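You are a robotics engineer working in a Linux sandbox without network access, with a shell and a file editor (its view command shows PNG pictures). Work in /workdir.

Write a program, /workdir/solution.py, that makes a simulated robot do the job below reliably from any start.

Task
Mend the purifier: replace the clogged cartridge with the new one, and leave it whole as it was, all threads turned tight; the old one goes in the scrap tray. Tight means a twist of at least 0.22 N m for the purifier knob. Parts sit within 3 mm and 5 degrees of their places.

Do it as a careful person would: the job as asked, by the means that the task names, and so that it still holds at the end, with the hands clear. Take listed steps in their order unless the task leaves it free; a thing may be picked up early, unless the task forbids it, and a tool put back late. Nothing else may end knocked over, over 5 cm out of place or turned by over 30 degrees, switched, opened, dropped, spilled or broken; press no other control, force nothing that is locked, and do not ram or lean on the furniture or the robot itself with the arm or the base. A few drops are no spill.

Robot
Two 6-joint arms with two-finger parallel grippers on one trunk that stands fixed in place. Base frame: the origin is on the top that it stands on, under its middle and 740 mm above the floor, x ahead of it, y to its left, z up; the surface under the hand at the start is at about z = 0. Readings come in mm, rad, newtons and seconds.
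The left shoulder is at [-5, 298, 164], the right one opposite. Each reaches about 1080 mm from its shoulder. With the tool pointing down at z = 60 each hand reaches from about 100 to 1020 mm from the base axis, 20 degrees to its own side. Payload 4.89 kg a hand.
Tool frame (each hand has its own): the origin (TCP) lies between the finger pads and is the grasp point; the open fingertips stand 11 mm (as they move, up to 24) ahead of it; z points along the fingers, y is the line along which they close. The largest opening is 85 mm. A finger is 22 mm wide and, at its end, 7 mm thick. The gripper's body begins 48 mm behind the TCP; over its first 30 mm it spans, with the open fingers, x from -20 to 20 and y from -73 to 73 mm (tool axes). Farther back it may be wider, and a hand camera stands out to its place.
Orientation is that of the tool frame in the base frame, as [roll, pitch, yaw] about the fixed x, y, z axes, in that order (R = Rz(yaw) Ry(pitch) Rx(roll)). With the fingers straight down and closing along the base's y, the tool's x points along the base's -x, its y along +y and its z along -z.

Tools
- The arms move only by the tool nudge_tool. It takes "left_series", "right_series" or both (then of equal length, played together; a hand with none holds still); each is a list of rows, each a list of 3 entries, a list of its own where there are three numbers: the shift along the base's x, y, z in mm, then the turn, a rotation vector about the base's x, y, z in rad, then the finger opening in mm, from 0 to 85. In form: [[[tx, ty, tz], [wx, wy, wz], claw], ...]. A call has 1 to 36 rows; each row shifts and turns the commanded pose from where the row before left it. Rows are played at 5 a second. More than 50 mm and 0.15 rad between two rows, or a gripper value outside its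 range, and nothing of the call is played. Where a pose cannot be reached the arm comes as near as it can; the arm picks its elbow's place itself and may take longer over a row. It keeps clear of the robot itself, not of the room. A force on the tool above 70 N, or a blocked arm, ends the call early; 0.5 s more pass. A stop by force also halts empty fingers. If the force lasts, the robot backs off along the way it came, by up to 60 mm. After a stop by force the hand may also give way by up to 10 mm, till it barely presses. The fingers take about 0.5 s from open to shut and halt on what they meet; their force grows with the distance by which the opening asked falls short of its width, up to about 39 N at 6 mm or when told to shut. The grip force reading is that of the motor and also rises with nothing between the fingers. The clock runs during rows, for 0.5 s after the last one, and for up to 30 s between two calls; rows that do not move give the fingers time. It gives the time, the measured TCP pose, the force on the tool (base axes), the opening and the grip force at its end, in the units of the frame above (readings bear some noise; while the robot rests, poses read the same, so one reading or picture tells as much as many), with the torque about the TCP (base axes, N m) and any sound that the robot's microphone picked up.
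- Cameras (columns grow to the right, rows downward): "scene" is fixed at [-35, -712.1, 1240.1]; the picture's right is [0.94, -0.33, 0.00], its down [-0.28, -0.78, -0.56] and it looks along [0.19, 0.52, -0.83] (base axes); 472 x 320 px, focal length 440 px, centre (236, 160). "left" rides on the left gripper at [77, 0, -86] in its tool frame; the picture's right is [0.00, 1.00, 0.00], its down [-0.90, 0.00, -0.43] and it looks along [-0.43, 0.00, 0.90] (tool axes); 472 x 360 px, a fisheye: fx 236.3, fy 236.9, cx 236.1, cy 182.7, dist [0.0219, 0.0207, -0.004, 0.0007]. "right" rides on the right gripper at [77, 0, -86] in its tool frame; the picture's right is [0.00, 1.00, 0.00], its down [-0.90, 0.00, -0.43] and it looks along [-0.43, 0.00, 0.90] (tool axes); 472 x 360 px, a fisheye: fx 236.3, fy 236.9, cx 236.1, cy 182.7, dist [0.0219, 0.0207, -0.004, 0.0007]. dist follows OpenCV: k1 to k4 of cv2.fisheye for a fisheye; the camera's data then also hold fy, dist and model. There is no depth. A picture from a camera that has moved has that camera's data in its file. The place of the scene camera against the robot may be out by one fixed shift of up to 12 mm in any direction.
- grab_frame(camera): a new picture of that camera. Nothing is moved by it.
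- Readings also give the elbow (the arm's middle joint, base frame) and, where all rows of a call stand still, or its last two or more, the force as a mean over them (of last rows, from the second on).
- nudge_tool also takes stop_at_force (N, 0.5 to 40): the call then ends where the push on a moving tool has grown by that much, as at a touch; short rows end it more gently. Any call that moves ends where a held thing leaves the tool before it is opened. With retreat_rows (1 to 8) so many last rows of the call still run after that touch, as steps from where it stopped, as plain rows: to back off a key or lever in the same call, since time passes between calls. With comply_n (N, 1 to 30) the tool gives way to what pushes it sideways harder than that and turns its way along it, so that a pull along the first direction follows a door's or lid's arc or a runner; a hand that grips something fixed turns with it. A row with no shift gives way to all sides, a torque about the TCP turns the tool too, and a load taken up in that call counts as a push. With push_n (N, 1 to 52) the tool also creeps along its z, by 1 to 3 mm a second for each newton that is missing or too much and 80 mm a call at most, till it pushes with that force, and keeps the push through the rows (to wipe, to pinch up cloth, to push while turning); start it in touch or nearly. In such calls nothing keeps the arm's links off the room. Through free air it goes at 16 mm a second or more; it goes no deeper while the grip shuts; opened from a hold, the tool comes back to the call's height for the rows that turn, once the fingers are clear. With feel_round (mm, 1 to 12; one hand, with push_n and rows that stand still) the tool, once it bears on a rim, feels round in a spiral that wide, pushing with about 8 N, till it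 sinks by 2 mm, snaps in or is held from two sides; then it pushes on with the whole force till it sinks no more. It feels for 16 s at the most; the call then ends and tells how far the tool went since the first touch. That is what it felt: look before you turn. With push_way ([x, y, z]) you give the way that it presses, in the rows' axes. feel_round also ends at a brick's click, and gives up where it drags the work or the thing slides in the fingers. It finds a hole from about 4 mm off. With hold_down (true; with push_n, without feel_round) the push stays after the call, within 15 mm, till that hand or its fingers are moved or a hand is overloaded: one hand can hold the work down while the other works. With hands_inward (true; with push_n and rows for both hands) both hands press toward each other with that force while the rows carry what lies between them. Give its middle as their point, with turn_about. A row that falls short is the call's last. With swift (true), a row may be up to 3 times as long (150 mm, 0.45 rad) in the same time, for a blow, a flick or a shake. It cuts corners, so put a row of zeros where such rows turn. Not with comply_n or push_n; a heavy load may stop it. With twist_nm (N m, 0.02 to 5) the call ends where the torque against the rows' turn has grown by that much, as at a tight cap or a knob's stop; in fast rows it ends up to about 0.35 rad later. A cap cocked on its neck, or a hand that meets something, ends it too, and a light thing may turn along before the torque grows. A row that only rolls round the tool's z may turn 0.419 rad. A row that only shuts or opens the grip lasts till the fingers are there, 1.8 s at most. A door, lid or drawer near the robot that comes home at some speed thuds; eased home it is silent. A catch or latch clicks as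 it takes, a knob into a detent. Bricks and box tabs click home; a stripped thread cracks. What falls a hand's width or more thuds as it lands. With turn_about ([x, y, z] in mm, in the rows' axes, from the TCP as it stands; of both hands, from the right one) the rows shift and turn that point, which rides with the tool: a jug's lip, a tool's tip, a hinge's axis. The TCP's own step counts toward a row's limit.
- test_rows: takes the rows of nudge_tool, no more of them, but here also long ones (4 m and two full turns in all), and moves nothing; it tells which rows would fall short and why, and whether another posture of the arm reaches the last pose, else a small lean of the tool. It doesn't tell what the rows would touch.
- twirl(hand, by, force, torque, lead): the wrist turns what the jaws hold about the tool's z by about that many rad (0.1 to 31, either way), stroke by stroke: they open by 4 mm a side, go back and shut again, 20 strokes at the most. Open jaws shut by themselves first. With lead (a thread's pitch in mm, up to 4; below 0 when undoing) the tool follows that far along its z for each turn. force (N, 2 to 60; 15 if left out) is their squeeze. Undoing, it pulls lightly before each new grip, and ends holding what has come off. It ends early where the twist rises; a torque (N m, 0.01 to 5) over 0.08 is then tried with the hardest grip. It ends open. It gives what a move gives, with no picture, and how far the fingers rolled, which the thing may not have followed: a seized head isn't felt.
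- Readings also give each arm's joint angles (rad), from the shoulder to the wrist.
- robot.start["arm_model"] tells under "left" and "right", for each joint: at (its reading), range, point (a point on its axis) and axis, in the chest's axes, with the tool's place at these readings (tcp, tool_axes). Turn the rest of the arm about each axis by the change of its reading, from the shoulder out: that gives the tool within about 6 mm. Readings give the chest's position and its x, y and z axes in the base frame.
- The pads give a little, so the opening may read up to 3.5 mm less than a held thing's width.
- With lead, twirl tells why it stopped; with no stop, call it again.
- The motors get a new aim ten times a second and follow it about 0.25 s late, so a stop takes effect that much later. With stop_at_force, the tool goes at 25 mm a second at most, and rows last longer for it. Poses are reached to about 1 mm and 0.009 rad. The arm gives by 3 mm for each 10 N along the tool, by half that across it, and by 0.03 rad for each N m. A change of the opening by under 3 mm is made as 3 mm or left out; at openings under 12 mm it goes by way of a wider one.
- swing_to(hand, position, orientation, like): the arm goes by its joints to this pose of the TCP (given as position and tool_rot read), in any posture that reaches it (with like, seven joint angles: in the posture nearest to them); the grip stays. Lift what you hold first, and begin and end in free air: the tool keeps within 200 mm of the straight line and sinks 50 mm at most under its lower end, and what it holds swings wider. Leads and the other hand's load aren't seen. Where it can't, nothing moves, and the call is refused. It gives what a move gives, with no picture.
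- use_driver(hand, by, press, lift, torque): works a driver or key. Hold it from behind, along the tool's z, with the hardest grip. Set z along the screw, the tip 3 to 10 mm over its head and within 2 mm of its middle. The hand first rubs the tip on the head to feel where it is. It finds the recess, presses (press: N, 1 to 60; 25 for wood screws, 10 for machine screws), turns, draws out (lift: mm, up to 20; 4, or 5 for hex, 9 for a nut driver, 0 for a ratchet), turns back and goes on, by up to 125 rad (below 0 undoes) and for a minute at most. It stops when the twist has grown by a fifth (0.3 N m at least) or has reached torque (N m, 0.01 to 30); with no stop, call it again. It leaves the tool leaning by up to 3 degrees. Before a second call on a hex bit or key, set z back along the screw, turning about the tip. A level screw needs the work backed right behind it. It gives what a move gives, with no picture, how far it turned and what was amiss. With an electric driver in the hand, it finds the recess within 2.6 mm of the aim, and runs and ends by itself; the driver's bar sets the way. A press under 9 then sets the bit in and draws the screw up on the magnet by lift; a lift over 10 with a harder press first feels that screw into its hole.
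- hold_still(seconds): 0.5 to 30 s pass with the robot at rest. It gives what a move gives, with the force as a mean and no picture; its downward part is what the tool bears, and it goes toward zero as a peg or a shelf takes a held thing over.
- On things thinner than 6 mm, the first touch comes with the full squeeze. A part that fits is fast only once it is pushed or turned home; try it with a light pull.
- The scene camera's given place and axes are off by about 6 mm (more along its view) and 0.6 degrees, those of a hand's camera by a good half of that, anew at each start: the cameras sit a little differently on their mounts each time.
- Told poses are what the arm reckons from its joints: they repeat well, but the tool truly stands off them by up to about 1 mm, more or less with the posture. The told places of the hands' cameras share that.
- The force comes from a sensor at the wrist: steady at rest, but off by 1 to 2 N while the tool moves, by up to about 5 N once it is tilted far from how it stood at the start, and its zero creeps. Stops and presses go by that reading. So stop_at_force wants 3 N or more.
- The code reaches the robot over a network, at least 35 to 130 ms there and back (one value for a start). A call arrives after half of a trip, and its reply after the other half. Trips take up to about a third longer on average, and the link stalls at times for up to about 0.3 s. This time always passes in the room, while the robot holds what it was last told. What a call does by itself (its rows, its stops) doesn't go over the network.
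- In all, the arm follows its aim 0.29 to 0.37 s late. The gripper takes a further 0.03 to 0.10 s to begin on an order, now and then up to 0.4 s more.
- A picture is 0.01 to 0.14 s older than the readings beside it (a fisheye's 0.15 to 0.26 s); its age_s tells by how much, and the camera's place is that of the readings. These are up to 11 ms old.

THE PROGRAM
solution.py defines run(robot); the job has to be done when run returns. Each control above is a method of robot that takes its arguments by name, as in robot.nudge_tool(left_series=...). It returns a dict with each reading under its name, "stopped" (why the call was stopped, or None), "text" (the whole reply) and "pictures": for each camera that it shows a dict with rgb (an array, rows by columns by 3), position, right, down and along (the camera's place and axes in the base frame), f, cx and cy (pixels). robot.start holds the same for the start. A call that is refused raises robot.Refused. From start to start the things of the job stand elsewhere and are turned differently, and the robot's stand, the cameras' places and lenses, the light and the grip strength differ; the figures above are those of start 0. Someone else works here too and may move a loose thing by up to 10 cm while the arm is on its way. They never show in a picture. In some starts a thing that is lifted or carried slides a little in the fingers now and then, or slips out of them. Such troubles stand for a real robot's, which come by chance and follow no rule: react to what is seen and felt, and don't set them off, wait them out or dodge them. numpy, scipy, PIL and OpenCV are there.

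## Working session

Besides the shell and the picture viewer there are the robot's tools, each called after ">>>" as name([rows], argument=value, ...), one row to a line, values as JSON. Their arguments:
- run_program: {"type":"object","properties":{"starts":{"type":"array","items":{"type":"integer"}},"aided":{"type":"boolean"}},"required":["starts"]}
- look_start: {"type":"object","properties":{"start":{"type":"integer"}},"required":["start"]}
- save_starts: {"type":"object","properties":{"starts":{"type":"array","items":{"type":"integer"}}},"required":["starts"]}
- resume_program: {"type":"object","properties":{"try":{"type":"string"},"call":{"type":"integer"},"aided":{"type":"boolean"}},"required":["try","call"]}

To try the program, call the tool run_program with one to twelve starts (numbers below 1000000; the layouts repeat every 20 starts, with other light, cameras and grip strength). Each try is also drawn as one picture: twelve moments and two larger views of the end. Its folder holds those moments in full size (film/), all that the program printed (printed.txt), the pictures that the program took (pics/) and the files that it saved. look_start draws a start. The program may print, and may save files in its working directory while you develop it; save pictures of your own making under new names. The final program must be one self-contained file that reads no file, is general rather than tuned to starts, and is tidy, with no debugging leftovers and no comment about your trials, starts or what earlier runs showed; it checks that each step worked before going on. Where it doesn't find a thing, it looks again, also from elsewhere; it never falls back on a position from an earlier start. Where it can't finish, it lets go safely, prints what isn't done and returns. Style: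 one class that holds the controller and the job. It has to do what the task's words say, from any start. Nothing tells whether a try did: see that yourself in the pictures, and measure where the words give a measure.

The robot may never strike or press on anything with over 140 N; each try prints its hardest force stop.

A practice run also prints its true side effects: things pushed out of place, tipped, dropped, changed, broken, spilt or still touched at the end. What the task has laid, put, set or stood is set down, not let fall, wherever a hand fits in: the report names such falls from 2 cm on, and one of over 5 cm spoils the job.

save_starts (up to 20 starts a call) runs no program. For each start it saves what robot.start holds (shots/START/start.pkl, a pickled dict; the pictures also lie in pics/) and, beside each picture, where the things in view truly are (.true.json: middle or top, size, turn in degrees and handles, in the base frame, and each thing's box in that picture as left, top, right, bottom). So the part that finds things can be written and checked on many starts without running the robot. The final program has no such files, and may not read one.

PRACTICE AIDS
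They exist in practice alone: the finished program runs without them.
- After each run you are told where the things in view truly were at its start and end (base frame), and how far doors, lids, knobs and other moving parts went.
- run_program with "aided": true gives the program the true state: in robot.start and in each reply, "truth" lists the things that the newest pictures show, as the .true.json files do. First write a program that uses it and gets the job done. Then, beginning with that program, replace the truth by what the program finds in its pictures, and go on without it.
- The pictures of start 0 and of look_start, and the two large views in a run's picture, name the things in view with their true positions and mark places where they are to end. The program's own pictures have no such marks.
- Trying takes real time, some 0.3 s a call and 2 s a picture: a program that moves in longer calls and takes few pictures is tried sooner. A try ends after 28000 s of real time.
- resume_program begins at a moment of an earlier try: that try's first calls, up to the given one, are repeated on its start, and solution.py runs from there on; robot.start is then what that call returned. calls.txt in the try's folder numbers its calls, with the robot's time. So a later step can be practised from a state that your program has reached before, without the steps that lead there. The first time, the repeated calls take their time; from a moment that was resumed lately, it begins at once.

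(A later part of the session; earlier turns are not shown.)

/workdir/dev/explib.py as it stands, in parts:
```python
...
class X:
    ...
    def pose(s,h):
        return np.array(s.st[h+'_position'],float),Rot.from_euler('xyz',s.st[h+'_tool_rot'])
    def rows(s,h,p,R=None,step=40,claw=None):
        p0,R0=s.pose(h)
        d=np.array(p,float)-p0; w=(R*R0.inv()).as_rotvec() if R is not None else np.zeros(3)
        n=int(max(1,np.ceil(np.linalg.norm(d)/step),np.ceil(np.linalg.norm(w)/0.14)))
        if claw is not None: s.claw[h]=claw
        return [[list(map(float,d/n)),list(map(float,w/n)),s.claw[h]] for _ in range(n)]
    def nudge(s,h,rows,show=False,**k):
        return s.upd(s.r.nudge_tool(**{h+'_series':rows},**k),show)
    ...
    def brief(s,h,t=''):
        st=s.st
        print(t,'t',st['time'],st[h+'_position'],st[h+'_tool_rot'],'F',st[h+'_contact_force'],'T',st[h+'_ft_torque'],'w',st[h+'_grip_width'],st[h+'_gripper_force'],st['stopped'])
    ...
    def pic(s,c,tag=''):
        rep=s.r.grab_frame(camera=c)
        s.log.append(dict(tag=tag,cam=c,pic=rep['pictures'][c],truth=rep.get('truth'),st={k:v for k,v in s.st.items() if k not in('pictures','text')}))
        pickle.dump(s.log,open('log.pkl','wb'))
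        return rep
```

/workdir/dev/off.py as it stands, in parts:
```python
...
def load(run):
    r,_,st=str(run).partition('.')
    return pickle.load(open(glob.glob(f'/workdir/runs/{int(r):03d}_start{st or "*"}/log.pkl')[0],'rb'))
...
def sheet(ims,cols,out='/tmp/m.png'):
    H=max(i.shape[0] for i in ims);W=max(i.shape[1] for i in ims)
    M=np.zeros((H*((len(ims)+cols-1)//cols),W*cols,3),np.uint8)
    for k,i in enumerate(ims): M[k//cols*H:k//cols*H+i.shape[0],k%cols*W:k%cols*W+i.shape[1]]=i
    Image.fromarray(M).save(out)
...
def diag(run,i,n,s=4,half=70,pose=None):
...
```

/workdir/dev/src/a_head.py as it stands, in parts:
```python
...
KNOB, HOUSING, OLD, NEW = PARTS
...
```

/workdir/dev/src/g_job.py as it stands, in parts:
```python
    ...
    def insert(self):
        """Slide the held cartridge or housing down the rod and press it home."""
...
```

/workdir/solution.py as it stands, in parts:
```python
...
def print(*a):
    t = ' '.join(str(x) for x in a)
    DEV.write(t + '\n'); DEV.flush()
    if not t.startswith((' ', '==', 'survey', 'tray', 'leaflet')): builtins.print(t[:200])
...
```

```bash
cd /workdir; sed -n '/STEP screw_on/,$p' runs/017_start13/dev.txt | cut -c1-230 | head -120
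```

```text
== STEP screw_on t 557.8
   grip knob [184. -29.  25.] [-0.95, 0.0] open 63.2 tests 1 cpu 0.0
   #266 look 55 t563 at [184.  -29.3 139.8  -1.    0. ] w 62.7
     seen knob [184.5 -28.4  10. ] ax [  0   0 100] agr 0.96/1.00 fill 1.00 | err [ 0.5 -0.4  0. ] tilt 0 hole 0.91
   #267 t569 nudge_tool {'stop_at_force': 7} [183.5 -28.   24.7] F [-0.6, -0.4, 1.0] T 0.01 w 62.7  | 
   #274 look 57 t575 at [185.2 -29.1  49.5  -1.   -0. ] w 33.7
     HELD [-0.4 -0.  15.8] knob [185.4 -29.4  33.7] ax [ -1   1 100] agr 0.84/0.60 fill 1.00 | err [ 1.4 -1.4 -1.3] tilt 0 true in hand [ 1.6 -0.3 14.5]
   #278 look 58 t582 at [ 285.1 -130.   178.8    1.2    0. ] w 33.7
     HELD [ 0.6 -0.  15.6] knob [ 284.9 -130.7  163.3] ax [  0  -1 100] agr 0.95/0.60 fill 0.95 | err [-0.1  1.3 -0.7] tilt 1 true in hand [ 1.8 -0.6 14.8]
     seen housing [ 285.4 -130.4   78.9] ax [  0   0 100] agr 0.77/0.40 fill 1.00 | err [ 0.4 -0.4  0.9] tilt 0
   #283 look 59 t586 at [ 285.3 -128.9  177.5    1.2    0. ] w 33.7
     HELD [ 0.3 -0.  15.7] knob [ 285.1 -129.5  161.8] ax [  0  -1 100] agr 0.94/0.58 fill 0.93 | err [ 0.1  1.5 -1.2] tilt 1 true in hand [ 1.8 -0.5 14.5]
   #284 t588 nudge_tool {'stop_at_force': 4} [ 285.1 -129.7  165.6] F [-0.4, -0.5, 1.1] T -0.01 w 33.7  | stopped in row 7 (left hand): touch
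   #285 t592 nudge_tool {'push_n': 5, 'twist_nm': 0.2} [ 285.6 -130.1  165.8] F [-2.1, 0.7, 7.1] T -0.01 w 33.7  | 
   #286 t594 nudge_tool {'stop_at_force': 8} [ 285.  -129.7  173.2] F [-0.4, -1.0, -0.3] T -0.02 w 33.7  | 
Setback: the knob did not catch its thread.
   #293 look 60 t608 at [ 285.4 -129.4  178.4    1.2    0. ] w 33.7
     HELD [ 0.2 -0.  14.7] knob [ 285.2 -130.   163.8] ax [  0   0 100] agr 0.86/0.60 fill 1.00 | err [ 0.2  2.  -3.2] tilt 9 true in hand [ 2.3 -0.4 11.5]
   #294 t610 nudge_tool {'stop_at_force': 4} [ 285.5 -129.4  162.6] F [-0.3, -0.5, 1.1] T 0.0 w 33.7  | stopped in row 8 (left hand): touch
   #295 t614 nudge_tool {'push_n': 5, 'twist_nm': 0.2} [ 285.7 -129.7  162.8] F [-1.3, -2.7, 5.1] T 0.0 w 33.7  | 
   #296 t616 nudge_tool {'stop_at_force': 8} [ 285.6 -129.8  170.9] F [-0.7, -0.5, -0.1] T -0.02 w 33.7  | 
Setback: the knob did not catch its thread.
   #304 look 61 t630 at [ 286.2 -129.6  177.5    1.3    0. ] w 33.7
     HELD [ 0.4 -0.  13.9] knob [ 286.  -130.3  163.6] ax [  0   1 100] agr 0.89/0.58 fill 1.00 | err [ 1.   1.7 -2.4] tilt 8 true in hand [ 2.3  0.4 11.6]
   #305 t633 nudge_tool {'stop_at_force': 4} [ 284.9 -130.1  162.5] F [-0.2, -0.6, 1.2] T -0.01 w 33.7  | stopped in row 8 (left hand): touch
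   #306 t637 nudge_tool {'push_n': 5, 'twist_nm': 0.2} [ 285.2 -130.3  162.5] F [-0.8, -2.6, 6.7] T 0.0 w 33.7  | 
   #307 t639 nudge_tool {'stop_at_force': 8} [ 285.3 -129.9  169.5] F [-0.5, -0.7, -0.8] T -0.03 w 33.7  | 
Setback: the knob did not catch its thread.
   #313 look 62 t651 at [ 285.3 -129.5  176.7    1.2    0. ] w 33.7
     HELD [ 0.4 -0.  13.6] knob [ 285.1 -130.1  163.1] ax [  0   0 100] agr 0.89/0.58 fill 1.00 | err [ 1.1  1.9 -1.9] tilt 8 true in hand [ 2.6  0.5 11.7]
   #314 t654 nudge_tool {'stop_at_force': 4} [ 285.9 -129.4  162.6] F [-0.2, -0.8, 1.6] T -0.01 w 33.7  | stopped in row 8 (left hand): touch
   #315 t658 nudge_tool {'push_n': 5, 'twist_nm': 0.2} [ 286.3 -129.7  162.5] F [-1.0, -1.5, 5.1] T -0.01 w 33.7  | 
   #316 t659 nudge_tool {'stop_at_force': 8} [ 285.9 -129.7  170.5] F [-0.7, -0.6, -0.3] T -0.04 w 33.7  | 
Setback: the knob did not catch its thread.
   #322 look 63 t672 at [ 285.6 -129.7  177.     1.2    0. ] w 33.7
     HELD [ 0.7 -0.  13.3] knob [ 285.3 -130.5  163.7] ax [  0   0 100] agr 0.93/0.57 fill 0.97 | err [ 0.3  1.5 -1.3] tilt 6 true in hand [ 2.2 -0.2 12. ]
   #323 t674 nudge_tool {'stop_at_force': 4} [ 285.6 -129.7  162. ] F [-0.2, -0.6, 1.3] T -0.02 w 33.7  | stopped in row 8 (left hand): touch
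   #324 t678 nudge_tool {'push_n': 5, 'twist_nm': 0.2} [ 285.7 -130.3  162.1] F [-0.8, -0.7, 5.6] T 0.0 w 33.7  | 
   #325 t680 nudge_tool {'stop_at_force': 8} [ 285.6 -130.1  169.8] F [-0.2, -0.8, -0.6] T -0.03 w 33.7  | 
Setback: the knob did not catch its thread.
   #331 look 64 t693 at [ 285.1 -129.5  176.6    1.2    0. ] w 33.7
     HELD [ 0.4 -0.  13.5] knob [ 284.9 -130.1  163.1] ax [  0   0 100] agr 0.88/0.60 fill 0.97 | err [ 0.9  1.9 -1.9] tilt 6 true in hand [ 2.5  0.3 11.6]
   #332 t695 nudge_tool {'stop_at_force': 4} [ 286.1 -129.8  162.1] F [0.1, -0.9, 1.5] T 0.0 w 33.7  | stopped in row 8 (left hand): touch
   #333 t699 nudge_tool {'push_n': 5, 'twist_nm': 0.2} [ 282.5 -131.   162.2] F [-10.2, -2.9, 5.0] T 0.0 w 33.7  | 
   #334 t701 nudge_tool {'stop_at_force': 8} [ 286.2 -129.1  169.3] F [-0.4, -0.7, -0.1] T -0.01 w 33.7  | 
Setback: the knob did not catch its thread.
   #341 look 65 t715 at [ 285.9 -129.5  176.4    1.2    0. ] w 33.7
     HELD [ 0.5 -0.  13.3] knob [ 285.6 -130.2  163.1] ax [  0   0 100] agr 0.90/0.57 fill 0.98 | err [ 0.6  1.8 -1.9] tilt 5 true in hand [ 2.4  0.  11.5]
   #342 t717 nudge_tool {'stop_at_force': 4} [ 285.9 -129.9  162.1] F [-0.3, -0.6, 1.5] T 0.01 w 33.7  | stopped in row 8 (left hand): touch
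   #343 t721 nudge_tool {'push_n': 5, 'twist_nm': 0.2} [ 283.1 -131.   162.1] F [-8.7, -3.5, 4.7] T 0.0 w 33.7  | 
   #344 t723 nudge_tool {'stop_at_force': 8} [ 285.4 -130.2  170.2] F [0.1, -0.7, -0.5] T -0.04 w 33.7  | 
Setback: the knob did not catch its thread.
   #352 look 66 t737 at [ 285.4 -129.7  176.6    1.2    0. ] w 33.7
     HELD [ 0.4 -0.  11. ] knob [ 285.2 -130.3  165.6] ax [  0   0 100] agr 0.92/0.57 fill 1.00 | err [ 0.2  1.7 -1.4] tilt 5 true in hand [ 2.1 -0.3  9.6]
   #353 t740 nudge_tool {'stop_at_force': 4} [ 285.7 -129.8  160.5] F [-0.8, -1.2, 1.7] T -0.01 w 33.7  | stopped in row 8 (left hand): touch
   #354 t744 nudge_tool {'push_n': 5, 'twist_nm': 0.2} [ 283.6 -130.3  159.2] F [-5.3, -2.5, 5.0] T 0.02 w 33.7  | 
   #355 t745 nudge_tool {'stop_at_force': 8} [ 283.6 -130.3  159.2] F [-3.7, -1.0, 1.1] T -0.01 w 33.7  | stopped in row 4 (left hand): touch
   #357 t813 twirl {'by': 31, 'force': 35, 'lead': 1.25, 'torque': 0.38} [ 285.  -129.9  156.3] F [-1.0, -0.6, 0.4] T -0.02 w 49.2 16.581 | 
   #358 t880 twirl {'by': 31, 'force': 35, 'lead': 1.25, 'torque': 0.38} [ 285.7 -129.8  155.4] F [-0.5, -0.7, 0.6] T -0.01 w 49.2 15.708 | 
   #359 t906 twirl {'by': 31, 'force': 35, 'lead': 1.25, 'torque': 0.38} [ 284.9 -129.7  155.7] F [0.0, -0.6, 0.5] T -0.01 w 49.5 2.443 | the twist at the wrist rose to the torque asked for
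   #362 look 67 t909 at [ 284.8 -129.7  220.4   -2.    -0. ] w 49.5
     seen knob [ 285.1 -130.3  143.2] ax [  0   0 100] agr 0.92/1.00 fill 1.00 | err [ 0.1 -0.3  1.2] tilt 0
     seen housing [ 285.3 -130.2   78.4] ax [  0   0 100] agr 0.75/0.53 fill 0.83 | err [ 0.3 -0.2  0.4] tilt 0
== STEP look_over t 908.6
   #365 look 68 t916 at [ 284.6 -129.7  340.9    0.6   -0. ] w 49.5
     seen knob [ 285.2 -130.5  143.1] ax [  0   0 100] agr 0.78/1.00 fill 1.00 | err [ 0.2 -0.5  1.1] tilt 0
     seen housing [ 285.3 -130.2   78.4] ax [  0   0 100] agr 0.94/0.72 fill 1.00 | err [ 0.3 -0.2  0.4] tilt 0
The purifier is mended.
cpu 13.5 time 916.1 calls 365
```

```bash
cd /workdir; for s in 7 17 3 10 11 12 14 15 16 18 19; do echo "--- $s"; sed -n '/STEP screw_on/,/STEP look_over/p' runs/017_start$s/dev.txt | grep -E "HELD|nudge|twirl|survey" | cut -c1-250 | tail -7; grep survey: runs/017_start$s/dev.txt; done
```

```text
--- 7
     HELD [-1.1 -0.  15.6] knob [185.7 -79.8 163.4] ax [  0   0 100] agr 0.88/0.61 fill 1.00 | err [ 0.7  2.2 -0.6] tilt 1 true in hand [ 1.2 -0.3 15. ]
   #198 t465 nudge_tool {'stop_at_force': 4} [185.5 -78.9 164.3] F [1.1, 3.6, 1.7] T -0.03 w 33.7  | stopped in row 8 (left hand): touch
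   #199 t469 nudge_tool {'push_n': 5, 'twist_nm': 0.2} [184.1 -80.2 163.5] F [-3.2, 3.7, 4.0] T 0.02 w 33.7  | 
   #200 t470 nudge_tool {'stop_at_force': 8} [184.1 -80.2 163.5] F [-3.4, 2.5, 1.3] T -0.01 w 33.7  | stopped in row 5 (left hand): touch
   #202 t540 twirl {'by': 31, 'force': 35, 'lead': 1.25, 'torque': 0.38} [185.3 -79.1 160.1] F [0.0, -0.4, 0.8] T -0.02 w 50.5 16.581 | 
   #203 t610 twirl {'by': 31, 'force': 35, 'lead': 1.25, 'torque': 0.38} [185.6 -79.3 157.7] F [-0.4, -0.2, 1.4] T -0.05 w 50.5 15.708 | 
   #204 t634 twirl {'by': 31, 'force': 35, 'lead': 1.25, 'torque': 0.38} [184.9 -79.8 157.4] F [0.1, -0.5, 0.7] T -0.03 w 50.5 1.396 | the twist at the wrist rose to the torque asked for
survey: centre [185.4 -79.8   0. ] mount [-0.5 -1.  -4.2  1.7  0.  -0.7] spout 357.0 new [ 264.8 -167.3   47.5]
--- 17
     HELD [ 1.9  0.  15. ] knob [235.  -80.6 163.8] ax [  0  -1 100] agr 0.92/0.60 fill 1.00 | err [ 0.  -0.6 -0.2] tilt 0 true in hand [ 1.3  0.3 14.8]
   #254 t578 nudge_tool {'stop_at_force': 4} [235.2 -78.4 164.6] F [1.0, 0.8, 0.5] T -0.01 w 33.6  | stopped in row 7 (left hand): touch
   #255 t582 nudge_tool {'push_n': 5, 'twist_nm': 0.2} [233.5 -80.5 163.7] F [-4.8, -3.6, 2.2] T 0.05 w 33.6  | 
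   #256 t584 nudge_tool {'stop_at_force': 8} [233.6 -80.5 163.7] F [-2.2, -3.9, -0.3] T 0.05 w 33.6  | stopped in row 4 (left hand): touch
   #258 t654 twirl {'by': 31, 'force': 35, 'lead': 1.25, 'torque': 0.38} [234.7 -79.8 160.2] F [0.2, 0.5, -0.4] T 0.02 w 50.4 16.581 | 
   #259 t721 twirl {'by': 31, 'force': 35, 'lead': 1.25, 'torque': 0.38} [234.8 -79.8 157.2] F [-0.3, 0.3, -0.1] T 0.02 w 50.4 15.708 | 
   #260 t745 twirl {'by': 31, 'force': 35, 'lead': 1.25, 'torque': 0.38} [235.  -79.6 156.9] F [0.0, 0.5, -0.3] T 0.02 w 50.4 1.344 | the twist at the wrist rose to the torque asked for
survey: centre [234.7 -81.    0. ] mount [-2.7  0.3  6.4 -1.1  4.3  3. ] spout 357.0 new [ 236.2 -257.4   47.5]
--- 3
     HELD [ 1.3  0.  14.8] knob [234.6 -80.4 162.9] ax [  0   0 100] agr 0.80/0.58 fill 1.00 | err [ 0.6  0.6 -0.1] tilt 1 true in hand [ 2.   0.3 14.7]
   #194 t454 nudge_tool {'stop_at_force': 4} [235.7 -78.2 164.5] F [0.3, 1.0, 0.8] T 0.03 w 33.6  | stopped in row 7 (left hand): touch
   #195 t458 nudge_tool {'push_n': 5, 'twist_nm': 0.2} [233.7 -80.3 163.5] F [-4.0, -5.4, 3.3] T 0.05 w 33.6  | 
   #196 t459 nudge_tool {'stop_at_force': 8} [233.7 -80.3 163.5] F [-3.8, -1.3, 1.1] T 0.02 w 33.6  | stopped in row 3 (left hand): touch
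   #198 t525 twirl {'by': 31, 'force': 35, 'lead': 1.25, 'torque': 0.38} [235.3 -79.7 160.5] F [0.5, 1.3, 0.3] T 0.01 w 50.4 16.581 | 
   #199 t591 twirl {'by': 31, 'force': 35, 'lead': 1.25, 'torque': 0.38} [234.9 -79.6 157.6] F [0.5, 0.9, 0.2] T 0.01 w 50.4 15.708 | 
   #200 t615 twirl {'by': 31, 'force': 35, 'lead': 1.25, 'torque': 0.38} [235.3 -79.4 157.3] F [0.4, 1.2, 0.5] T 0.02 w 50.4 1.414 | the twist at the wrist rose to the torque asked for
survey: centre [234.5 -80.4   0. ] mount [-3.2  0.4 -1.3 -3.7  3.4  3.5] spout 357.0 new [ 293.4 -175.2   47.5]
--- 10
     HELD [ 2.2 -0.  15.1] knob [185.  -81.2 163.4] ax [  0  -1 100] agr 0.90/0.58 fill 1.00 | err [-0.  -0.2  0.4] tilt 1 true in hand [ 2.   0.  15.4]
   #198 t464 nudge_tool {'stop_at_force': 4} [185.8 -78.4 165.7] F [0.1, 0.9, 0.1] T 0.0 w 33.7  | stopped in row 7 (left hand): touch
   #199 t468 nudge_tool {'push_n': 5, 'twist_nm': 0.2} [183.3 -80.4 163.9] F [-8.1, -3.0, 6.9] T 0.05 w 33.7  | 
   #200 t469 nudge_tool {'stop_at_force': 8} [183.2 -80.5 163.9] F [-0.1, 0.5, 0.0] T -0.02 w 33.7  | stopped in row 4 (left hand): touch
   #202 t536 twirl {'by': 31, 'force': 35, 'lead': 1.25, 'torque': 0.38} [184.7 -79.9 161.2] F [0.4, 0.5, 0.2] T 0.03 w 50.4 16.581 | 
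   #203 t604 twirl {'by': 31, 'force': 35, 'lead': 1.25, 'torque': 0.38} [184.4 -79.7 157.3] F [0.7, 0.5, -0.1] T 0.02 w 50.4 15.708 | 
   #204 t629 twirl {'by': 31, 'force': 35, 'lead': 1.25, 'torque': 0.38} [184.7 -79.7 157.1] F [0.1, 1.0, -0.2] T -0.01 w 49.7 1.902 | the twist at the wrist rose to the torque asked for
survey: centre [184.9 -80.8   0. ] mount [ 0.   0.6  4.  -3.5  0.6  0.9] spout 357.0 new [ 274.6 -368.8   47.5]
--- 11
     HELD [ 0.   0.  15.9] knob [ 283.6 -130.3  162.2] ax [ -1  -2 100] agr 0.78/0.61 fill 1.00 | err [ 0.6  0.7 -1.8] tilt 1 true in hand [ 0.9  0.3 14.1]
   #175 t439 nudge_tool {'stop_at_force': 4} [ 285.1 -128.9  163.9] F [4.5, 2.9, 0.1] T -0.03 w 33.7  | stopped in row 7 (left hand): touch
   #176 t443 nudge_tool {'push_n': 5, 'twist_nm': 0.2} [ 283.8 -130.6  163.1] F [3.6, 1.3, 4.7] T 0.03 w 33.7  | 
   #177 t444 nudge_tool {'stop_at_force': 8} [ 283.8 -130.6  163.1] F [0.4, 1.3, -0.4] T 0.0 w 33.7  | stopped in row 5 (left hand): touch
   #179 t515 twirl {'by': 31, 'force': 35, 'lead': 1.25, 'torque': 0.38} [ 284.8 -129.1  159.3] F [0.3, 0.9, 0.3] T 0.01 w 50.2 16.581 | 
   #180 t583 twirl {'by': 31, 'force': 35, 'lead': 1.25, 'torque': 0.38} [ 285.2 -129.2  156.6] F [0.6, 1.0, 0.5] T -0.01 w 50.2 15.708 | 
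   #181 t607 twirl {'by': 31, 'force': 35, 'lead': 1.25, 'torque': 0.38} [ 284.5 -130.4  156.8] F [0.8, 2.1, 0.4] T 0.02 w 50.5 1.431 | the twist at the wrist rose to the torque asked for
survey: centre [ 283.8 -130.7    0. ] mount [-0.6 -4.6  2.3  5.1  7.8  4. ] spout 357.0 new [ 228.9 -283.6   47.5]
--- 12
     HELD [-1.5  0.  15.5] knob [285.3 -78.  162.6] ax [  0   0 100] agr 0.89/0.67 fill 1.00 | err [ 1.3  3.  -0.4] tilt 1 true in hand [ 1.8  0.5 15.1]
   #174 t453 nudge_tool {'stop_at_force': 4} [285.1 -79.3 164.1] F [0.2, -0.2, 0.1] T 0.04 w 35.3  | stopped in row 7 (left hand): touch
   #175 t457 nudge_tool {'push_n': 5, 'twist_nm': 0.2} [285.  -79.5 163.4] F [0.9, 1.0, 3.1] T 0.07 w 34.6  | 
   #176 t459 nudge_tool {'stop_at_force': 8} [285.  -79.5 163.4] F [0.6, 0.3, -1.0] T 0.02 w 34.6  | stopped in row 5 (left hand): touch
   #178 t528 twirl {'by': 31, 'force': 35, 'lead': 1.25, 'torque': 0.38} [285.5 -79.4 160. ] F [0.4, -0.2, -0.4] T 0.02 w 52.5 16.581 | 
   #179 t595 twirl {'by': 31, 'force': 35, 'lead': 1.25, 'torque': 0.38} [285.7 -80.  158. ] F [0.9, -0.9, 0.5] T 0.02 w 50.5 15.708 | 
   #180 t621 twirl {'by': 31, 'force': 35, 'lead': 1.25, 'torque': 0.38} [285.4 -80.1 157.7] F [0.3, -1.3, 0.3] T 0.02 w 50.5 1.833 | the twist at the wrist rose to the torque asked for
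survey: centre [285.2 -78.6   0. ] mount [ 0.3  0.7 -6.9 -1.7 -0.7  0.1] spout 357.0 new [ 233.5 -280.1   47.5]
--- 14
     HELD [ 0.9 -0.  14.4] knob [285.4 -80.5 163.1] ax [  0   0 100] agr 0.84/0.60 fill 1.00 | err [0.4 0.5 0.1] tilt 0 true in hand [ 1.5  0.4 14.5]
   #186 t467 nudge_tool {'stop_at_force': 4} [285.8 -78.2 164.3] F [-0.3, 1.4, 0.8] T 0.02 w 33.5  | stopped in row 7 (left hand): touch
   #187 t470 nudge_tool {'push_n': 5, 'twist_nm': 0.2} [283.6 -80.5 163.4] F [-11.2, -5.5, 5.4] T 0.04 w 33.5  | 
   #188 t472 nudge_tool {'stop_at_force': 8} [283.6 -80.5 163.4] F [-3.8, -3.3, 0.7] T -0.01 w 33.5  | stopped in row 3 (left hand): touch
   #190 t535 twirl {'by': 31, 'force': 35, 'lead': 1.25, 'torque': 0.38} [285.1 -79.6 160.3] F [-0.7, 1.0, 0.4] T 0.0 w 50.4 16.581 | 
   #191 t601 twirl {'by': 31, 'force': 35, 'lead': 1.25, 'torque': 0.38} [285.4 -80.  157.5] F [-0.8, -0.4, -0.4] T 0.02 w 50.4 15.708 | 
   #192 t624 twirl {'by': 31, 'force': 35, 'lead': 1.25, 'torque': 0.38} [285.2 -79.9 157.2] F [-0.6, -0.5, -0.1] T 0.02 w 50.4 1.431 | the twist at the wrist rose to the torque asked for
survey: centre [285.9 -80.    0. ] mount [-1.8  2.5  2.9 -2.7  3.   3. ] spout 357.0 new [ 283.1 -307.1   47.5]
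--- 15
     HELD [ 0.6 -0.  13.8] knob [285.8 -29.8 163.8] ax [  0   0 100] agr 0.82/0.64 fill 1.00 | err [-0.2  1.2  0.8] tilt 0 true in hand [ 1.8 -0.4 14.6]
   #166 t449 nudge_tool {'stop_at_force': 4} [285.  -29.6 164.7] F [0.2, -1.0, -0.1] T 0.0 w 35.2  | stopped in row 7 (left hand): touch
   #167 t453 nudge_tool {'push_n': 5, 'twist_nm': 0.2} [284.4 -30.  163.3] F [-7.1, -1.6, 3.5] T 0.04 w 35.2  | 
   #168 t455 nudge_tool {'stop_at_force': 8} [284.4 -30.  163.3] F [-4.1, -1.5, 0.4] T 0.02 w 35.2  | stopped in row 5 (left hand): touch
   #170 t520 twirl {'by': 31, 'force': 35, 'lead': 1.25, 'torque': 0.38} [284.7 -30.  159.9] F [0.5, -0.5, 0.2] T 0.02 w 52.4 16.581 | 
   #171 t588 twirl {'by': 31, 'force': 35, 'lead': 1.25, 'torque': 0.38} [284.1 -28.9 157.7] F [0.4, -0.8, 0.1] T 0.0 w 50.4 15.708 | 
   #172 t614 twirl {'by': 31, 'force': 35, 'lead': 1.25, 'torque': 0.38} [284.6 -29.9 156.8] F [0.6, -0.8, 0.1] T 0.0 w 50.4 2.007 | the twist at the wrist rose to the torque asked for
survey: centre [285.8 -29.7   0. ] mount [-0.7 -2.6 -2.3 -3.6 -5.2 -2. ] spout 357.0 new [ 283.8 -178.7   47.5]
--- 16
     HELD [-0.2  0.  14.1] knob [283.4 -30.2 163.1] ax [  0   0 100] agr 0.87/0.65 fill 1.00 | err [0.4 0.8 1.1] tilt 1 true in hand [ 0.7  0.2 15.2]
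   #175 t452 nudge_tool {'stop_at_force': 4} [284.7 -30.3 164.5] F [1.1, -0.1, 0.4] T -0.03 w 36.0  | stopped in row 7 (left hand): touch
   #176 t456 nudge_tool {'push_n': 5, 'twist_nm': 0.2} [285.1 -29.9 163.5] F [5.4, 4.8, 4.9] T 0.07 w 36.0  | 
   #177 t458 nudge_tool {'stop_at_force': 8} [285.1 -29.9 163.5] F [3.4, 2.2, -0.1] T 0.04 w 36.0  | stopped in row 4 (left hand): touch
   #179 t525 twirl {'by': 31, 'force': 35, 'lead': 1.25, 'torque': 0.38} [285.5 -30.2 159.5] F [0.0, -0.1, -0.2] T 0.01 w 53.6 16.581 | 
   #180 t590 twirl {'by': 31, 'force': 35, 'lead': 1.25, 'torque': 0.38} [284.5 -30.1 155.6] F [0.3, 0.0, -0.5] T -0.03 w 53.6 15.708 | 
   #181 t615 twirl {'by': 31, 'force': 35, 'lead': 1.25, 'torque': 0.38} [284.7 -29.3 155.9] F [-0.7, 0.2, 0.0] T 0.0 w 53.3 1.902 | the twist at the wrist rose to the torque asked for
survey: centre [283.7 -30.1   0. ] mount [ 0.3  1.4 -2.1 -1.5  0.6  1.4] spout 357.0 new [ 250.3 -311.5   47.5]
--- 18
     HELD [-1.8  0.  15.9] knob [285.1 -78.3 162.5] ax [ -1  -3 100] agr 0.82/0.61 fill 1.00 | err [ 0.1  1.7 -0.5] tilt 1 true in hand [-0.1 -0.4 15.4]
   #172 t423 nudge_tool {'stop_at_force': 4} [285.  -79.2 165.2] F [2.1, 2.0, -1.6] T -0.01 w 33.6  | stopped in row 6 (left hand): touch
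   #173 t427 nudge_tool {'push_n': 5, 'twist_nm': 0.2} [284.4 -80.1 164.4] F [-0.9, 1.9, 5.1] T 0.04 w 33.6  | 
   #174 t429 nudge_tool {'stop_at_force': 8} [284.3 -80.1 164.4] F [1.7, -1.8, -1.4] T 0.04 w 33.6  | stopped in row 4 (left hand): touch
   #176 t495 twirl {'by': 31, 'force': 35, 'lead': 1.25, 'torque': 0.38} [284.8 -79.8 161.9] F [0.3, -0.3, 0.2] T -0.01 w 50.4 16.581 | 
   #177 t559 twirl {'by': 31, 'force': 35, 'lead': 1.25, 'torque': 0.38} [284.4 -79.7 159.6] F [0.5, -0.3, 0.3] T 0.01 w 50.4 15.708 | 
   #178 t583 twirl {'by': 31, 'force': 35, 'lead': 1.25, 'torque': 0.38} [285.1 -79.7 159.6] F [0.2, -0.4, 0.4] T 0.01 w 50.4 1.449 | the twist at the wrist rose to the torque asked for
survey: centre [284.7 -79.2   0. ] mount [-1.6  0.1 -0.5 -6.3  3.3  0.1] spout 357.0 new [ 353.6 -329.7   47.5]
--- 19
     HELD [ 1.7  0.  14.6] knob [234.8 -31.  163.8] ax [  0   1 100] agr 0.95/0.60 fill 1.00 | err [-0.2 -0.   0.8] tilt 1 true in hand [ 1.6 -0.  15.4]
   #188 t460 nudge_tool {'stop_at_force': 4} [235.5 -29.2 164.6] F [0.7, -0.1, 0.4] T -0.02 w 33.7  | stopped in row 7 (left hand): touch
   #189 t464 nudge_tool {'push_n': 5, 'twist_nm': 0.2} [234.5 -30.2 163.7] F [-3.2, -1.2, 4.8] T 0.05 w 33.7  | 
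   #190 t465 nudge_tool {'stop_at_force': 8} [234.5 -30.2 163.7] F [0.1, -0.1, -0.6] T 0.02 w 33.7  | stopped in row 4 (left hand): touch
   #192 t531 twirl {'by': 31, 'force': 35, 'lead': 1.25, 'torque': 0.38} [235.3 -30.3 160.2] F [0.0, -0.1, -0.1] T 0.01 w 50.3 16.581 | 
   #193 t598 twirl {'by': 31, 'force': 35, 'lead': 1.25, 'torque': 0.38} [234.5 -29.8 157.7] F [0.1, 0.2, -0.3] T 0.02 w 50.3 15.708 | 
   #194 t622 twirl {'by': 31, 'force': 35, 'lead': 1.25, 'torque': 0.38} [235.6 -30.  157.4] F [-0.2, -0.1, -0.5] T 0.01 w 50.3 1.431 | the twist at the wrist rose to the torque asked for
survey: centre [234.8 -30.9   0. ] mount [-0.6 -3.3 -7.9  6.6  0.4 -0.7] spout 357.0 new [ 214.4 -356.6   47.5]
```

```bash
cd /workdir; cat > /tmp/a.py <<'E'
import sys; sys.path.insert(0,'dev')
from off import *
ims=[]
for r in ['17.13','17.12','17.7','17.17','17.18','17.19']:
    L=load(r)
    idx=[i for i,e in enumerate(L) if e['job']['held'] and e['job']['held'].name==KNOB]
    i=[k for k in idx if L[k]['state']['left_position'][2]>170 and k>20][0]
    ims.append(diag(r,i,KNOB,s=4,half=62))
sheet(ims,3)
E
python3 /tmp/a.py
```

```text
(no output)
```

View /tmp/m.png

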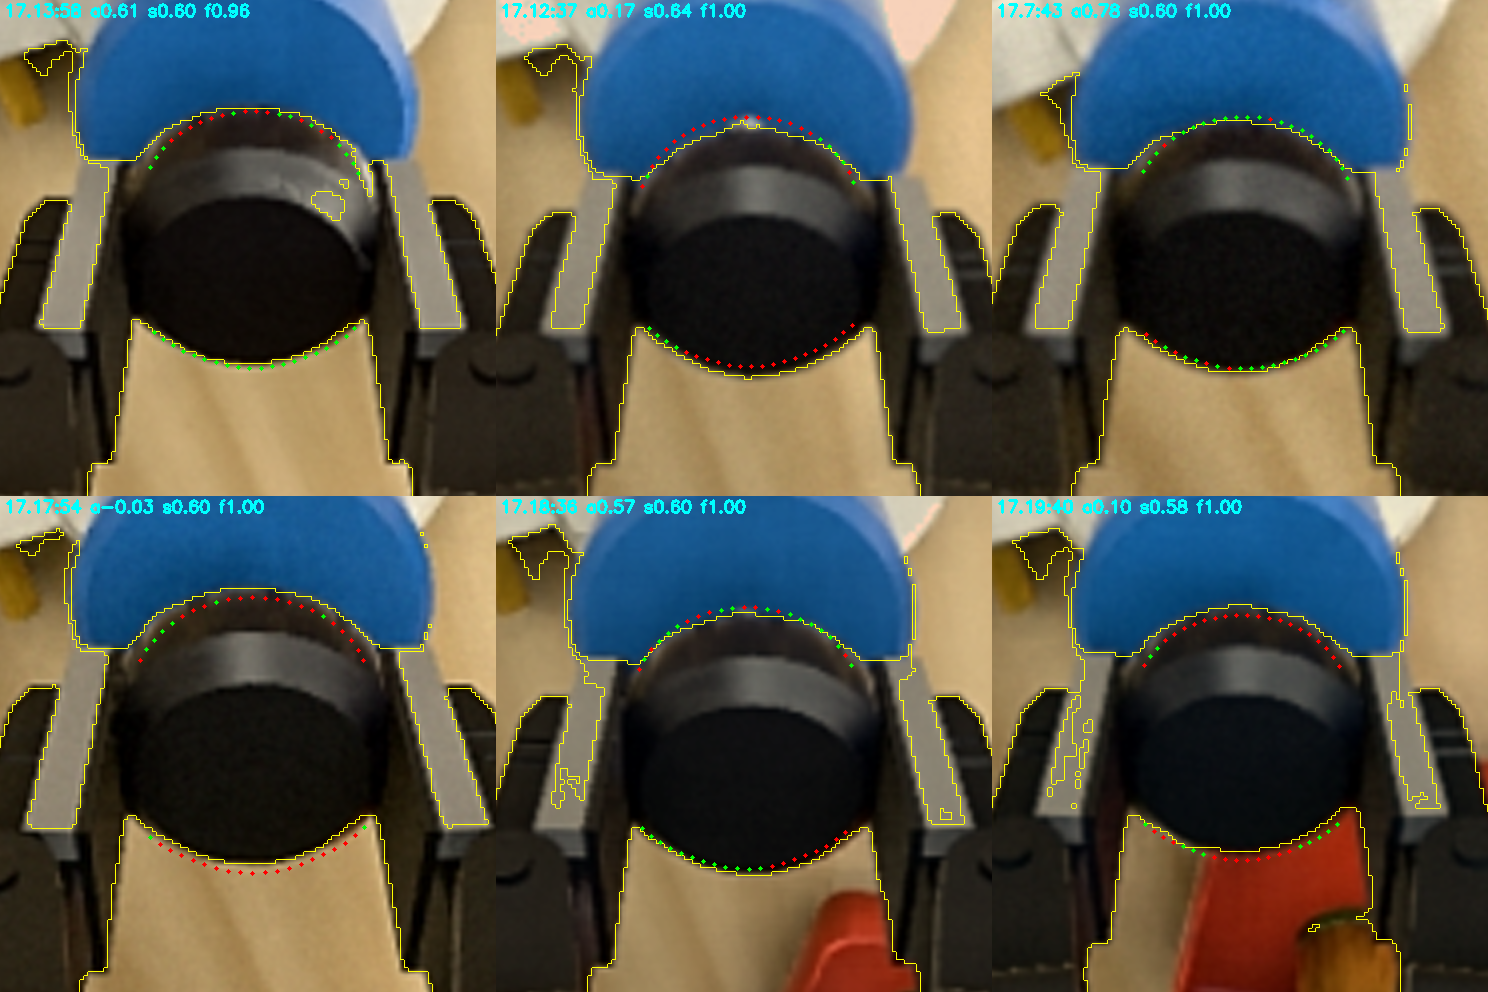

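```bash
cd /workdir; cat dev/explib.py | head -80; sed -n '278,292p' runs/017_start13/calls.txt | cut -c1-200; head -3 runs/017_start13/calls.txt | cut -c1-200
```

```text
import numpy as np, pickle, time
from scipy.spatial.transform import Rotation as Rot
def down(yaw):
    return Rot.from_euler('z',yaw)*Rot.from_euler('xyz',[np.pi,0,np.pi])
class X:
    def __init__(s,robot):
        s.r=robot; s.st=robot.start; s.claw={'left':85.,'right':85.}; s.n=0; s.log=[]
    def upd(s,rep,show=False):
        if 'left_position' in rep: s.st=rep
        if show: print(rep['text'])
        return rep
    def pose(s,h):
        return np.array(s.st[h+'_position'],float),Rot.from_euler('xyz',s.st[h+'_tool_rot'])
    def rows(s,h,p,R=None,step=40,claw=None):
        p0,R0=s.pose(h)
        d=np.array(p,float)-p0; w=(R*R0.inv()).as_rotvec() if R is not None else np.zeros(3)
        n=int(max(1,np.ceil(np.linalg.norm(d)/step),np.ceil(np.linalg.norm(w)/0.14)))
        if claw is not None: s.claw[h]=claw
        return [[list(map(float,d/n)),list(map(float,w/n)),s.claw[h]] for _ in range(n)]
    def nudge(s,h,rows,show=False,**k):
        return s.upd(s.r.nudge_tool(**{h+'_series':rows},**k),show)
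    def go(s,h,p,R=None,step=40,claw=None,show=False,fine=0,**k):
        rows=s.rows(h,p,R,step,claw)
        while rows:
            rep=s.nudge(h,rows[:36],show,**k); rows=rows[36:]
            if rep['stopped']: break
        for _ in range(fine):
            rep=s.nudge(h,s.rows(h,p,R),show)
        s.brief(h,'go %s'%np.round(p,1))
        return rep
    def brief(s,h,t=''):
        st=s.st
        print(t,'t',st['time'],st[h+'_position'],st[h+'_tool_rot'],'F',st[h+'_contact_force'],'T',st[h+'_ft_torque'],'w',st[h+'_grip_width'],st[h+'_gripper_force'],st['stopped'])
    def grip(s,h,w,n=2,show=False):
        s.claw[h]=w
        rep=s.nudge(h,[[[0,0,0],[0,0,0],w]]*n,show); s.brief(h,'grip %s'%w); return rep
    def pic(s,c,tag=''):
        rep=s.r.grab_frame(camera=c)
        s.log.append(dict(tag=tag,cam=c,pic=rep['pictures'][c],truth=rep.get('truth'),st={k:v for k,v in s.st.items() if k not in('pictures','text')}))
        pickle.dump(s.log,open('log.pkl','wb'))
        return rep
278 582.4 s grab_frame
279 583.4 s nudge_tool
280 584.4 s nudge_tool
281 585.3 s nudge_tool
282 586.2 s nudge_tool
283 586.3 s grab_frame
284 588.4 s nudge_tool
285 592.4 s nudge_tool
286 594.3 s nudge_tool
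287 595.4 s nudge_tool
288 603.5 s nudge_tool
289 604.8 s nudge_tool
290 606.0 s nudge_tool
291 606.9 s nudge_tool
292 607.8 s nudge_tool
1 6.3 s nudge_tool
2 11.3 s nudge_tool
3 12.2 s nudge_tool
```

```bash
cd /workdir; cp solution.py /tmp/solution_keep.py; (cat dev/explib.py; cat <<'E'
def run(robot):
    x=X(robot); h='left'; x.claw[h]=0.0
    p0,R=x.pose(h)
    def truth(tag):
        rep=x.pic(h); t=[t for t in rep['truth'] if 'knob' in t['name']][0]
        p,R=x.pose(h); print('   ',tag,'knob',t['centre'],t['tilt'],'inhand',np.round(R.inv().apply(np.array(t['centre'])-p),1))
    truth('start')
    for dx,dy in [(0,1.5),(0,0),(0,-1.5),(0,3),(2.5,1.5),(-2.5,1.5),(0,-3),(0,5)]:
        c=np.array([285.1+dx,-129.7+dy,177])
        rep=x.nudge(h,x.rows(h,c,R,10)+[[[0,0,0],[0,0,0],0.0]]*2)
        x.nudge(h,x.rows(h,c-[0,0,18],R,2),stop_at_force=3); x.brief(h,'touch %s %s'%(dx,dy))
        rep=x.nudge(h,[[[0,0,0],[0,0,0],0.0]]*3,push_n=5,feel_round=4); x.brief(h,'  feel')
        print('   ',[l for l in rep['text'].split('\n') if 'fe' in l and 'left_' not in l])
        p,_=x.pose(h); x.nudge(h,x.rows(h,[p[0],p[1],177],R,5)); truth('after')
E
) > solution.py
```

```text
(no output)
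```

>>> resume_program(try="017_start13", call=282, aided=true)

```text
start 13: the program ran to its end; ended at 694 s after 41 calls; force stops 0; side effects: wf knob is still touched; picture: runs/018_start13/film.png
truly, at the start (base frame, mm): new cartridge middle [219.0, -254.0, 48.0], turned 116.0 degrees; purifier housing middle [285.0, -130.0, 78.0], turned -90.0 degrees; purifier knob middle [285.0, -130.0, 142.0], turned -90.0 degrees; scrap tray top [201.0, 235.0, 4.0], turned 61.0 degrees; purifier leaflet middle [577.0, 60.0, 133.0], turned -99.0 degrees
truly, at the end (base frame, mm): purifier housing middle [285.0, -130.0, 78.0], turned -51.0 degrees; purifier knob middle [285.0, -130.0, 164.0], turned 50.0 degrees; clogged cartridge middle [196.0, 245.0, 52.0], turned 158.0 degrees; scrap tray top [201.0, 235.0, 4.0], turned 61.0 degrees; purifier leaflet middle [577.0, 60.0, 133.0], turned -99.0 degrees; scrap tray middle [201.0, 235.0, 15.0], turned -119.0 degrees
.0, 1.4] T [0.14, -0.07, -0.02] w 33.7 35.2 stopped in row 3 (left hand): it sank and bears again, or is held from two sides; the commanded pose is now the measured one
    []
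    after knob [285.0, -130.0, 164.0] 0 inhand [ 2.3 -0.1 13. ]
touch 2.5 1.5 t 641.6 [285.7, -127.7, 162.5] [3.135, -0.019, -1.904] F [-3.6, 0.4, 1.9] T [0.17, -0.02, -0.02] w 33.7 34.9 stopped in row 9 (left hand): the force on the tool changed by as much as was asked; the commanded pose now lies on the row's line, as far along as the tool got
  feel t 652.5 [285.6, -127.6, 162.5] [3.135, -0.025, -1.882] F [-0.8, 0.6, 1.4] T [0.11, -0.03, -0.03] w 33.7 34.9 stopped in row 3 (left hand): it sank and bears again, or is held from two sides; the commanded pose is now the measured one
    []
    after knob [285.0, -130.0, 164.0] 0 inhand [ 2.4 -0.2 13.3]
touch -2.5 1.5 t 657.7 [282.7, -127.6, 163.1] [3.135, -0.024, -1.899] F [-0.1, -0.8, 1.1] T [0.09, -0.03, -0.01] w 33.7 34.8 stopped in row 9 (left hand): the force on the tool changed by as much as was asked; the commanded pose now lies on the row's line, as far along as the tool got
  feel t 662.1 [286.0, -127.2, 163.0] [3.136, -0.026, -1.899] F [-1.6, -1.3, 1.2] T [0.03, -0.12, -0.05] w 33.7 34.8 stopped in row 3 (left hand): it sank and bears again, or is held from two sides; the commanded pose is now the measured one
    []
    after knob [285.0, -130.0, 164.0] 1 inhand [ 2.6 -0.1 13.2]
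touch 0 -3 t 667.2 [285.0, -133.2, 163.4] [3.135, -0.016, -1.899] F [-0.1, -0.8, 1.3] T [0.1, -0.03, -0.02] w 33.7 34.6 stopped in row 9 (left hand): the force on the tool changed by as much as was asked; the commanded pose now lies on the row's line, as far along as the tool got
  feel t 684.5 [285.7, -127.4, 162.2] [-3.14, -0.022, -1.901] F [2.6, -15.3, 3.3] T [0.17, -0.04, 0.01] w 33.7 34.8 None
    []
    after knob [284.0, -125.0, 161.0] 1 inhand [ 2.4  0.3 12.9]
touch 0 5 t 689.8 [284.9, -124.9, 162.7] [3.133, -0.023, -1.897] F [-0.2, -0.9, 1.1] T [0.1, -0.06, 0.0] w 33.7 35.2 stopped in row 10 (left hand): the force on the tool changed by as much as was asked; the commanded pose now lies on the row's line, as far along as the tool got
  feel t 692.6 [285.8, -126.9, 162.9] [3.136, -0.021, -1.897] F [-1.1, 0.6, 0.6] T [-0.03, -0.08, -0.03] w 33.7 34.7 stopped in row 3 (left hand): it sank and bears again, or is held from two sides; the commanded pose is now the measured one
    []
    after knob [285.0, -130.0, 164.0] 0 inhand [ 3.   0.  13.3]
```

```bash
cd /workdir; cut -c1-175 runs/018_start13/printed.txt | grep -v '\[\]'
```

```text
    start knob [285.0, -131.0, 163.0] 1 inhand [ 1.7 -0.4 14.7]
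touch 0 1.5 t 589.9 [285.8, -127.6, 164.4] [3.14, -0.017, -1.894] F [-0.2, -0.7, 1.0] T [0.07, -0.24, -0.01] w 33.7 35.0 stopped in row 9 (left hand): the force on the tool ch
  feel t 594.4 [285.9, -127.6, 164.4] [3.14, -0.019, -1.896] F [-1.1, -0.9, 1.3] T [0.12, -0.15, 0.03] w 33.7 34.6 stopped in row 3 (left hand): it sank and bears again, or is
    after knob [285.0, -130.0, 162.0] 0 inhand [ 2.1 -0.4 15.5]
touch 0 0 t 599.5 [285.8, -127.6, 162.6] [3.138, -0.005, -1.895] F [0.3, 2.9, 1.8] T [0.23, -0.16, -0.01] w 33.7 34.5 stopped in row 9 (left hand): the force on the tool chang
  feel t 604.4 [285.6, -127.2, 162.7] [-3.135, -0.017, -1.895] F [0.2, -1.3, 0.5] T [0.14, -0.14, -0.01] w 33.7 34.5 stopped in row 3 (left hand): it sank and bears again, or 
    after knob [285.0, -129.0, 165.0] 6 inhand [ 1.5 -0.3 12.3]
touch 0 -1.5 t 609.5 [285.2, -131.6, 162.7] [3.133, -0.017, -1.904] F [-0.4, -0.8, 1.0] T [0.09, -0.09, 0.0] w 33.7 34.9 stopped in row 9 (left hand): the force on the tool ch
  feel t 626.8 [285.6, -127.7, 162.2] [-3.136, -0.025, -1.902] F [-2.4, 8.0, 5.6] T [0.07, -0.11, -0.02] w 33.7 34.7 None
    after knob [286.0, -132.0, 163.0] 1 inhand [ 1.7 -0.4 12.1]
touch 0 3 t 632.0 [285.9, -127.5, 162.8] [3.14, -0.017, -1.903] F [-0.3, -0.7, 1.0] T [0.06, -0.08, -0.01] w 33.7 35.0 stopped in row 9 (left hand): the force on the tool chan
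  feel t 636.4 [285.9, -127.5, 162.8] [3.136, -0.02, -1.902] F [-0.9, -1.0, 1.4] T [0.14, -0.07, -0.02] w 33.7 35.2 stopped in row 3 (left hand): it sank and bears again, or i
    after knob [285.0, -130.0, 164.0] 0 inhand [ 2.3 -0.1 13. ]
touch 2.5 1.5 t 641.6 [285.7, -127.7, 162.5] [3.135, -0.019, -1.904] F [-3.6, 0.4, 1.9] T [0.17, -0.02, -0.02] w 33.7 34.9 stopped in row 9 (left hand): the force on the tool 
  feel t 652.5 [285.6, -127.6, 162.5] [3.135, -0.025, -1.882] F [-0.8, 0.6, 1.4] T [0.11, -0.03, -0.03] w 33.7 34.9 stopped in row 3 (left hand): it sank and bears again, or i
    after knob [285.0, -130.0, 164.0] 0 inhand [ 2.4 -0.2 13.3]
touch -2.5 1.5 t 657.7 [282.7, -127.6, 163.1] [3.135, -0.024, -1.899] F [-0.1, -0.8, 1.1] T [0.09, -0.03, -0.01] w 33.7 34.8 stopped in row 9 (left hand): the force on the too
  feel t 662.1 [286.0, -127.2, 163.0] [3.136, -0.026, -1.899] F [-1.6, -1.3, 1.2] T [0.03, -0.12, -0.05] w 33.7 34.8 stopped in row 3 (left hand): it sank and bears again, or 
    after knob [285.0, -130.0, 164.0] 1 inhand [ 2.6 -0.1 13.2]
touch 0 -3 t 667.2 [285.0, -133.2, 163.4] [3.135, -0.016, -1.899] F [-0.1, -0.8, 1.3] T [0.1, -0.03, -0.02] w 33.7 34.6 stopped in row 9 (left hand): the force on the tool cha
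  feel t 684.5 [285.7, -127.4, 162.2] [-3.14, -0.022, -1.901] F [2.6, -15.3, 3.3] T [0.17, -0.04, 0.01] w 33.7 34.8 None
    after knob [284.0, -125.0, 161.0] 1 inhand [ 2.4  0.3 12.9]
touch 0 5 t 689.8 [284.9, -124.9, 162.7] [3.133, -0.023, -1.897] F [-0.2, -0.9, 1.1] T [0.1, -0.06, 0.0] w 33.7 35.2 stopped in row 10 (left hand): the force on the tool chang
  feel t 692.6 [285.8, -126.9, 162.9] [3.136, -0.021, -1.897] F [-1.1, 0.6, 0.6] T [-0.03, -0.08, -0.03] w 33.7 34.7 stopped in row 3 (left hand): it sank and bears again, or 
    after knob [285.0, -130.0, 164.0] 0 inhand [ 3.   0.  13.3]
```

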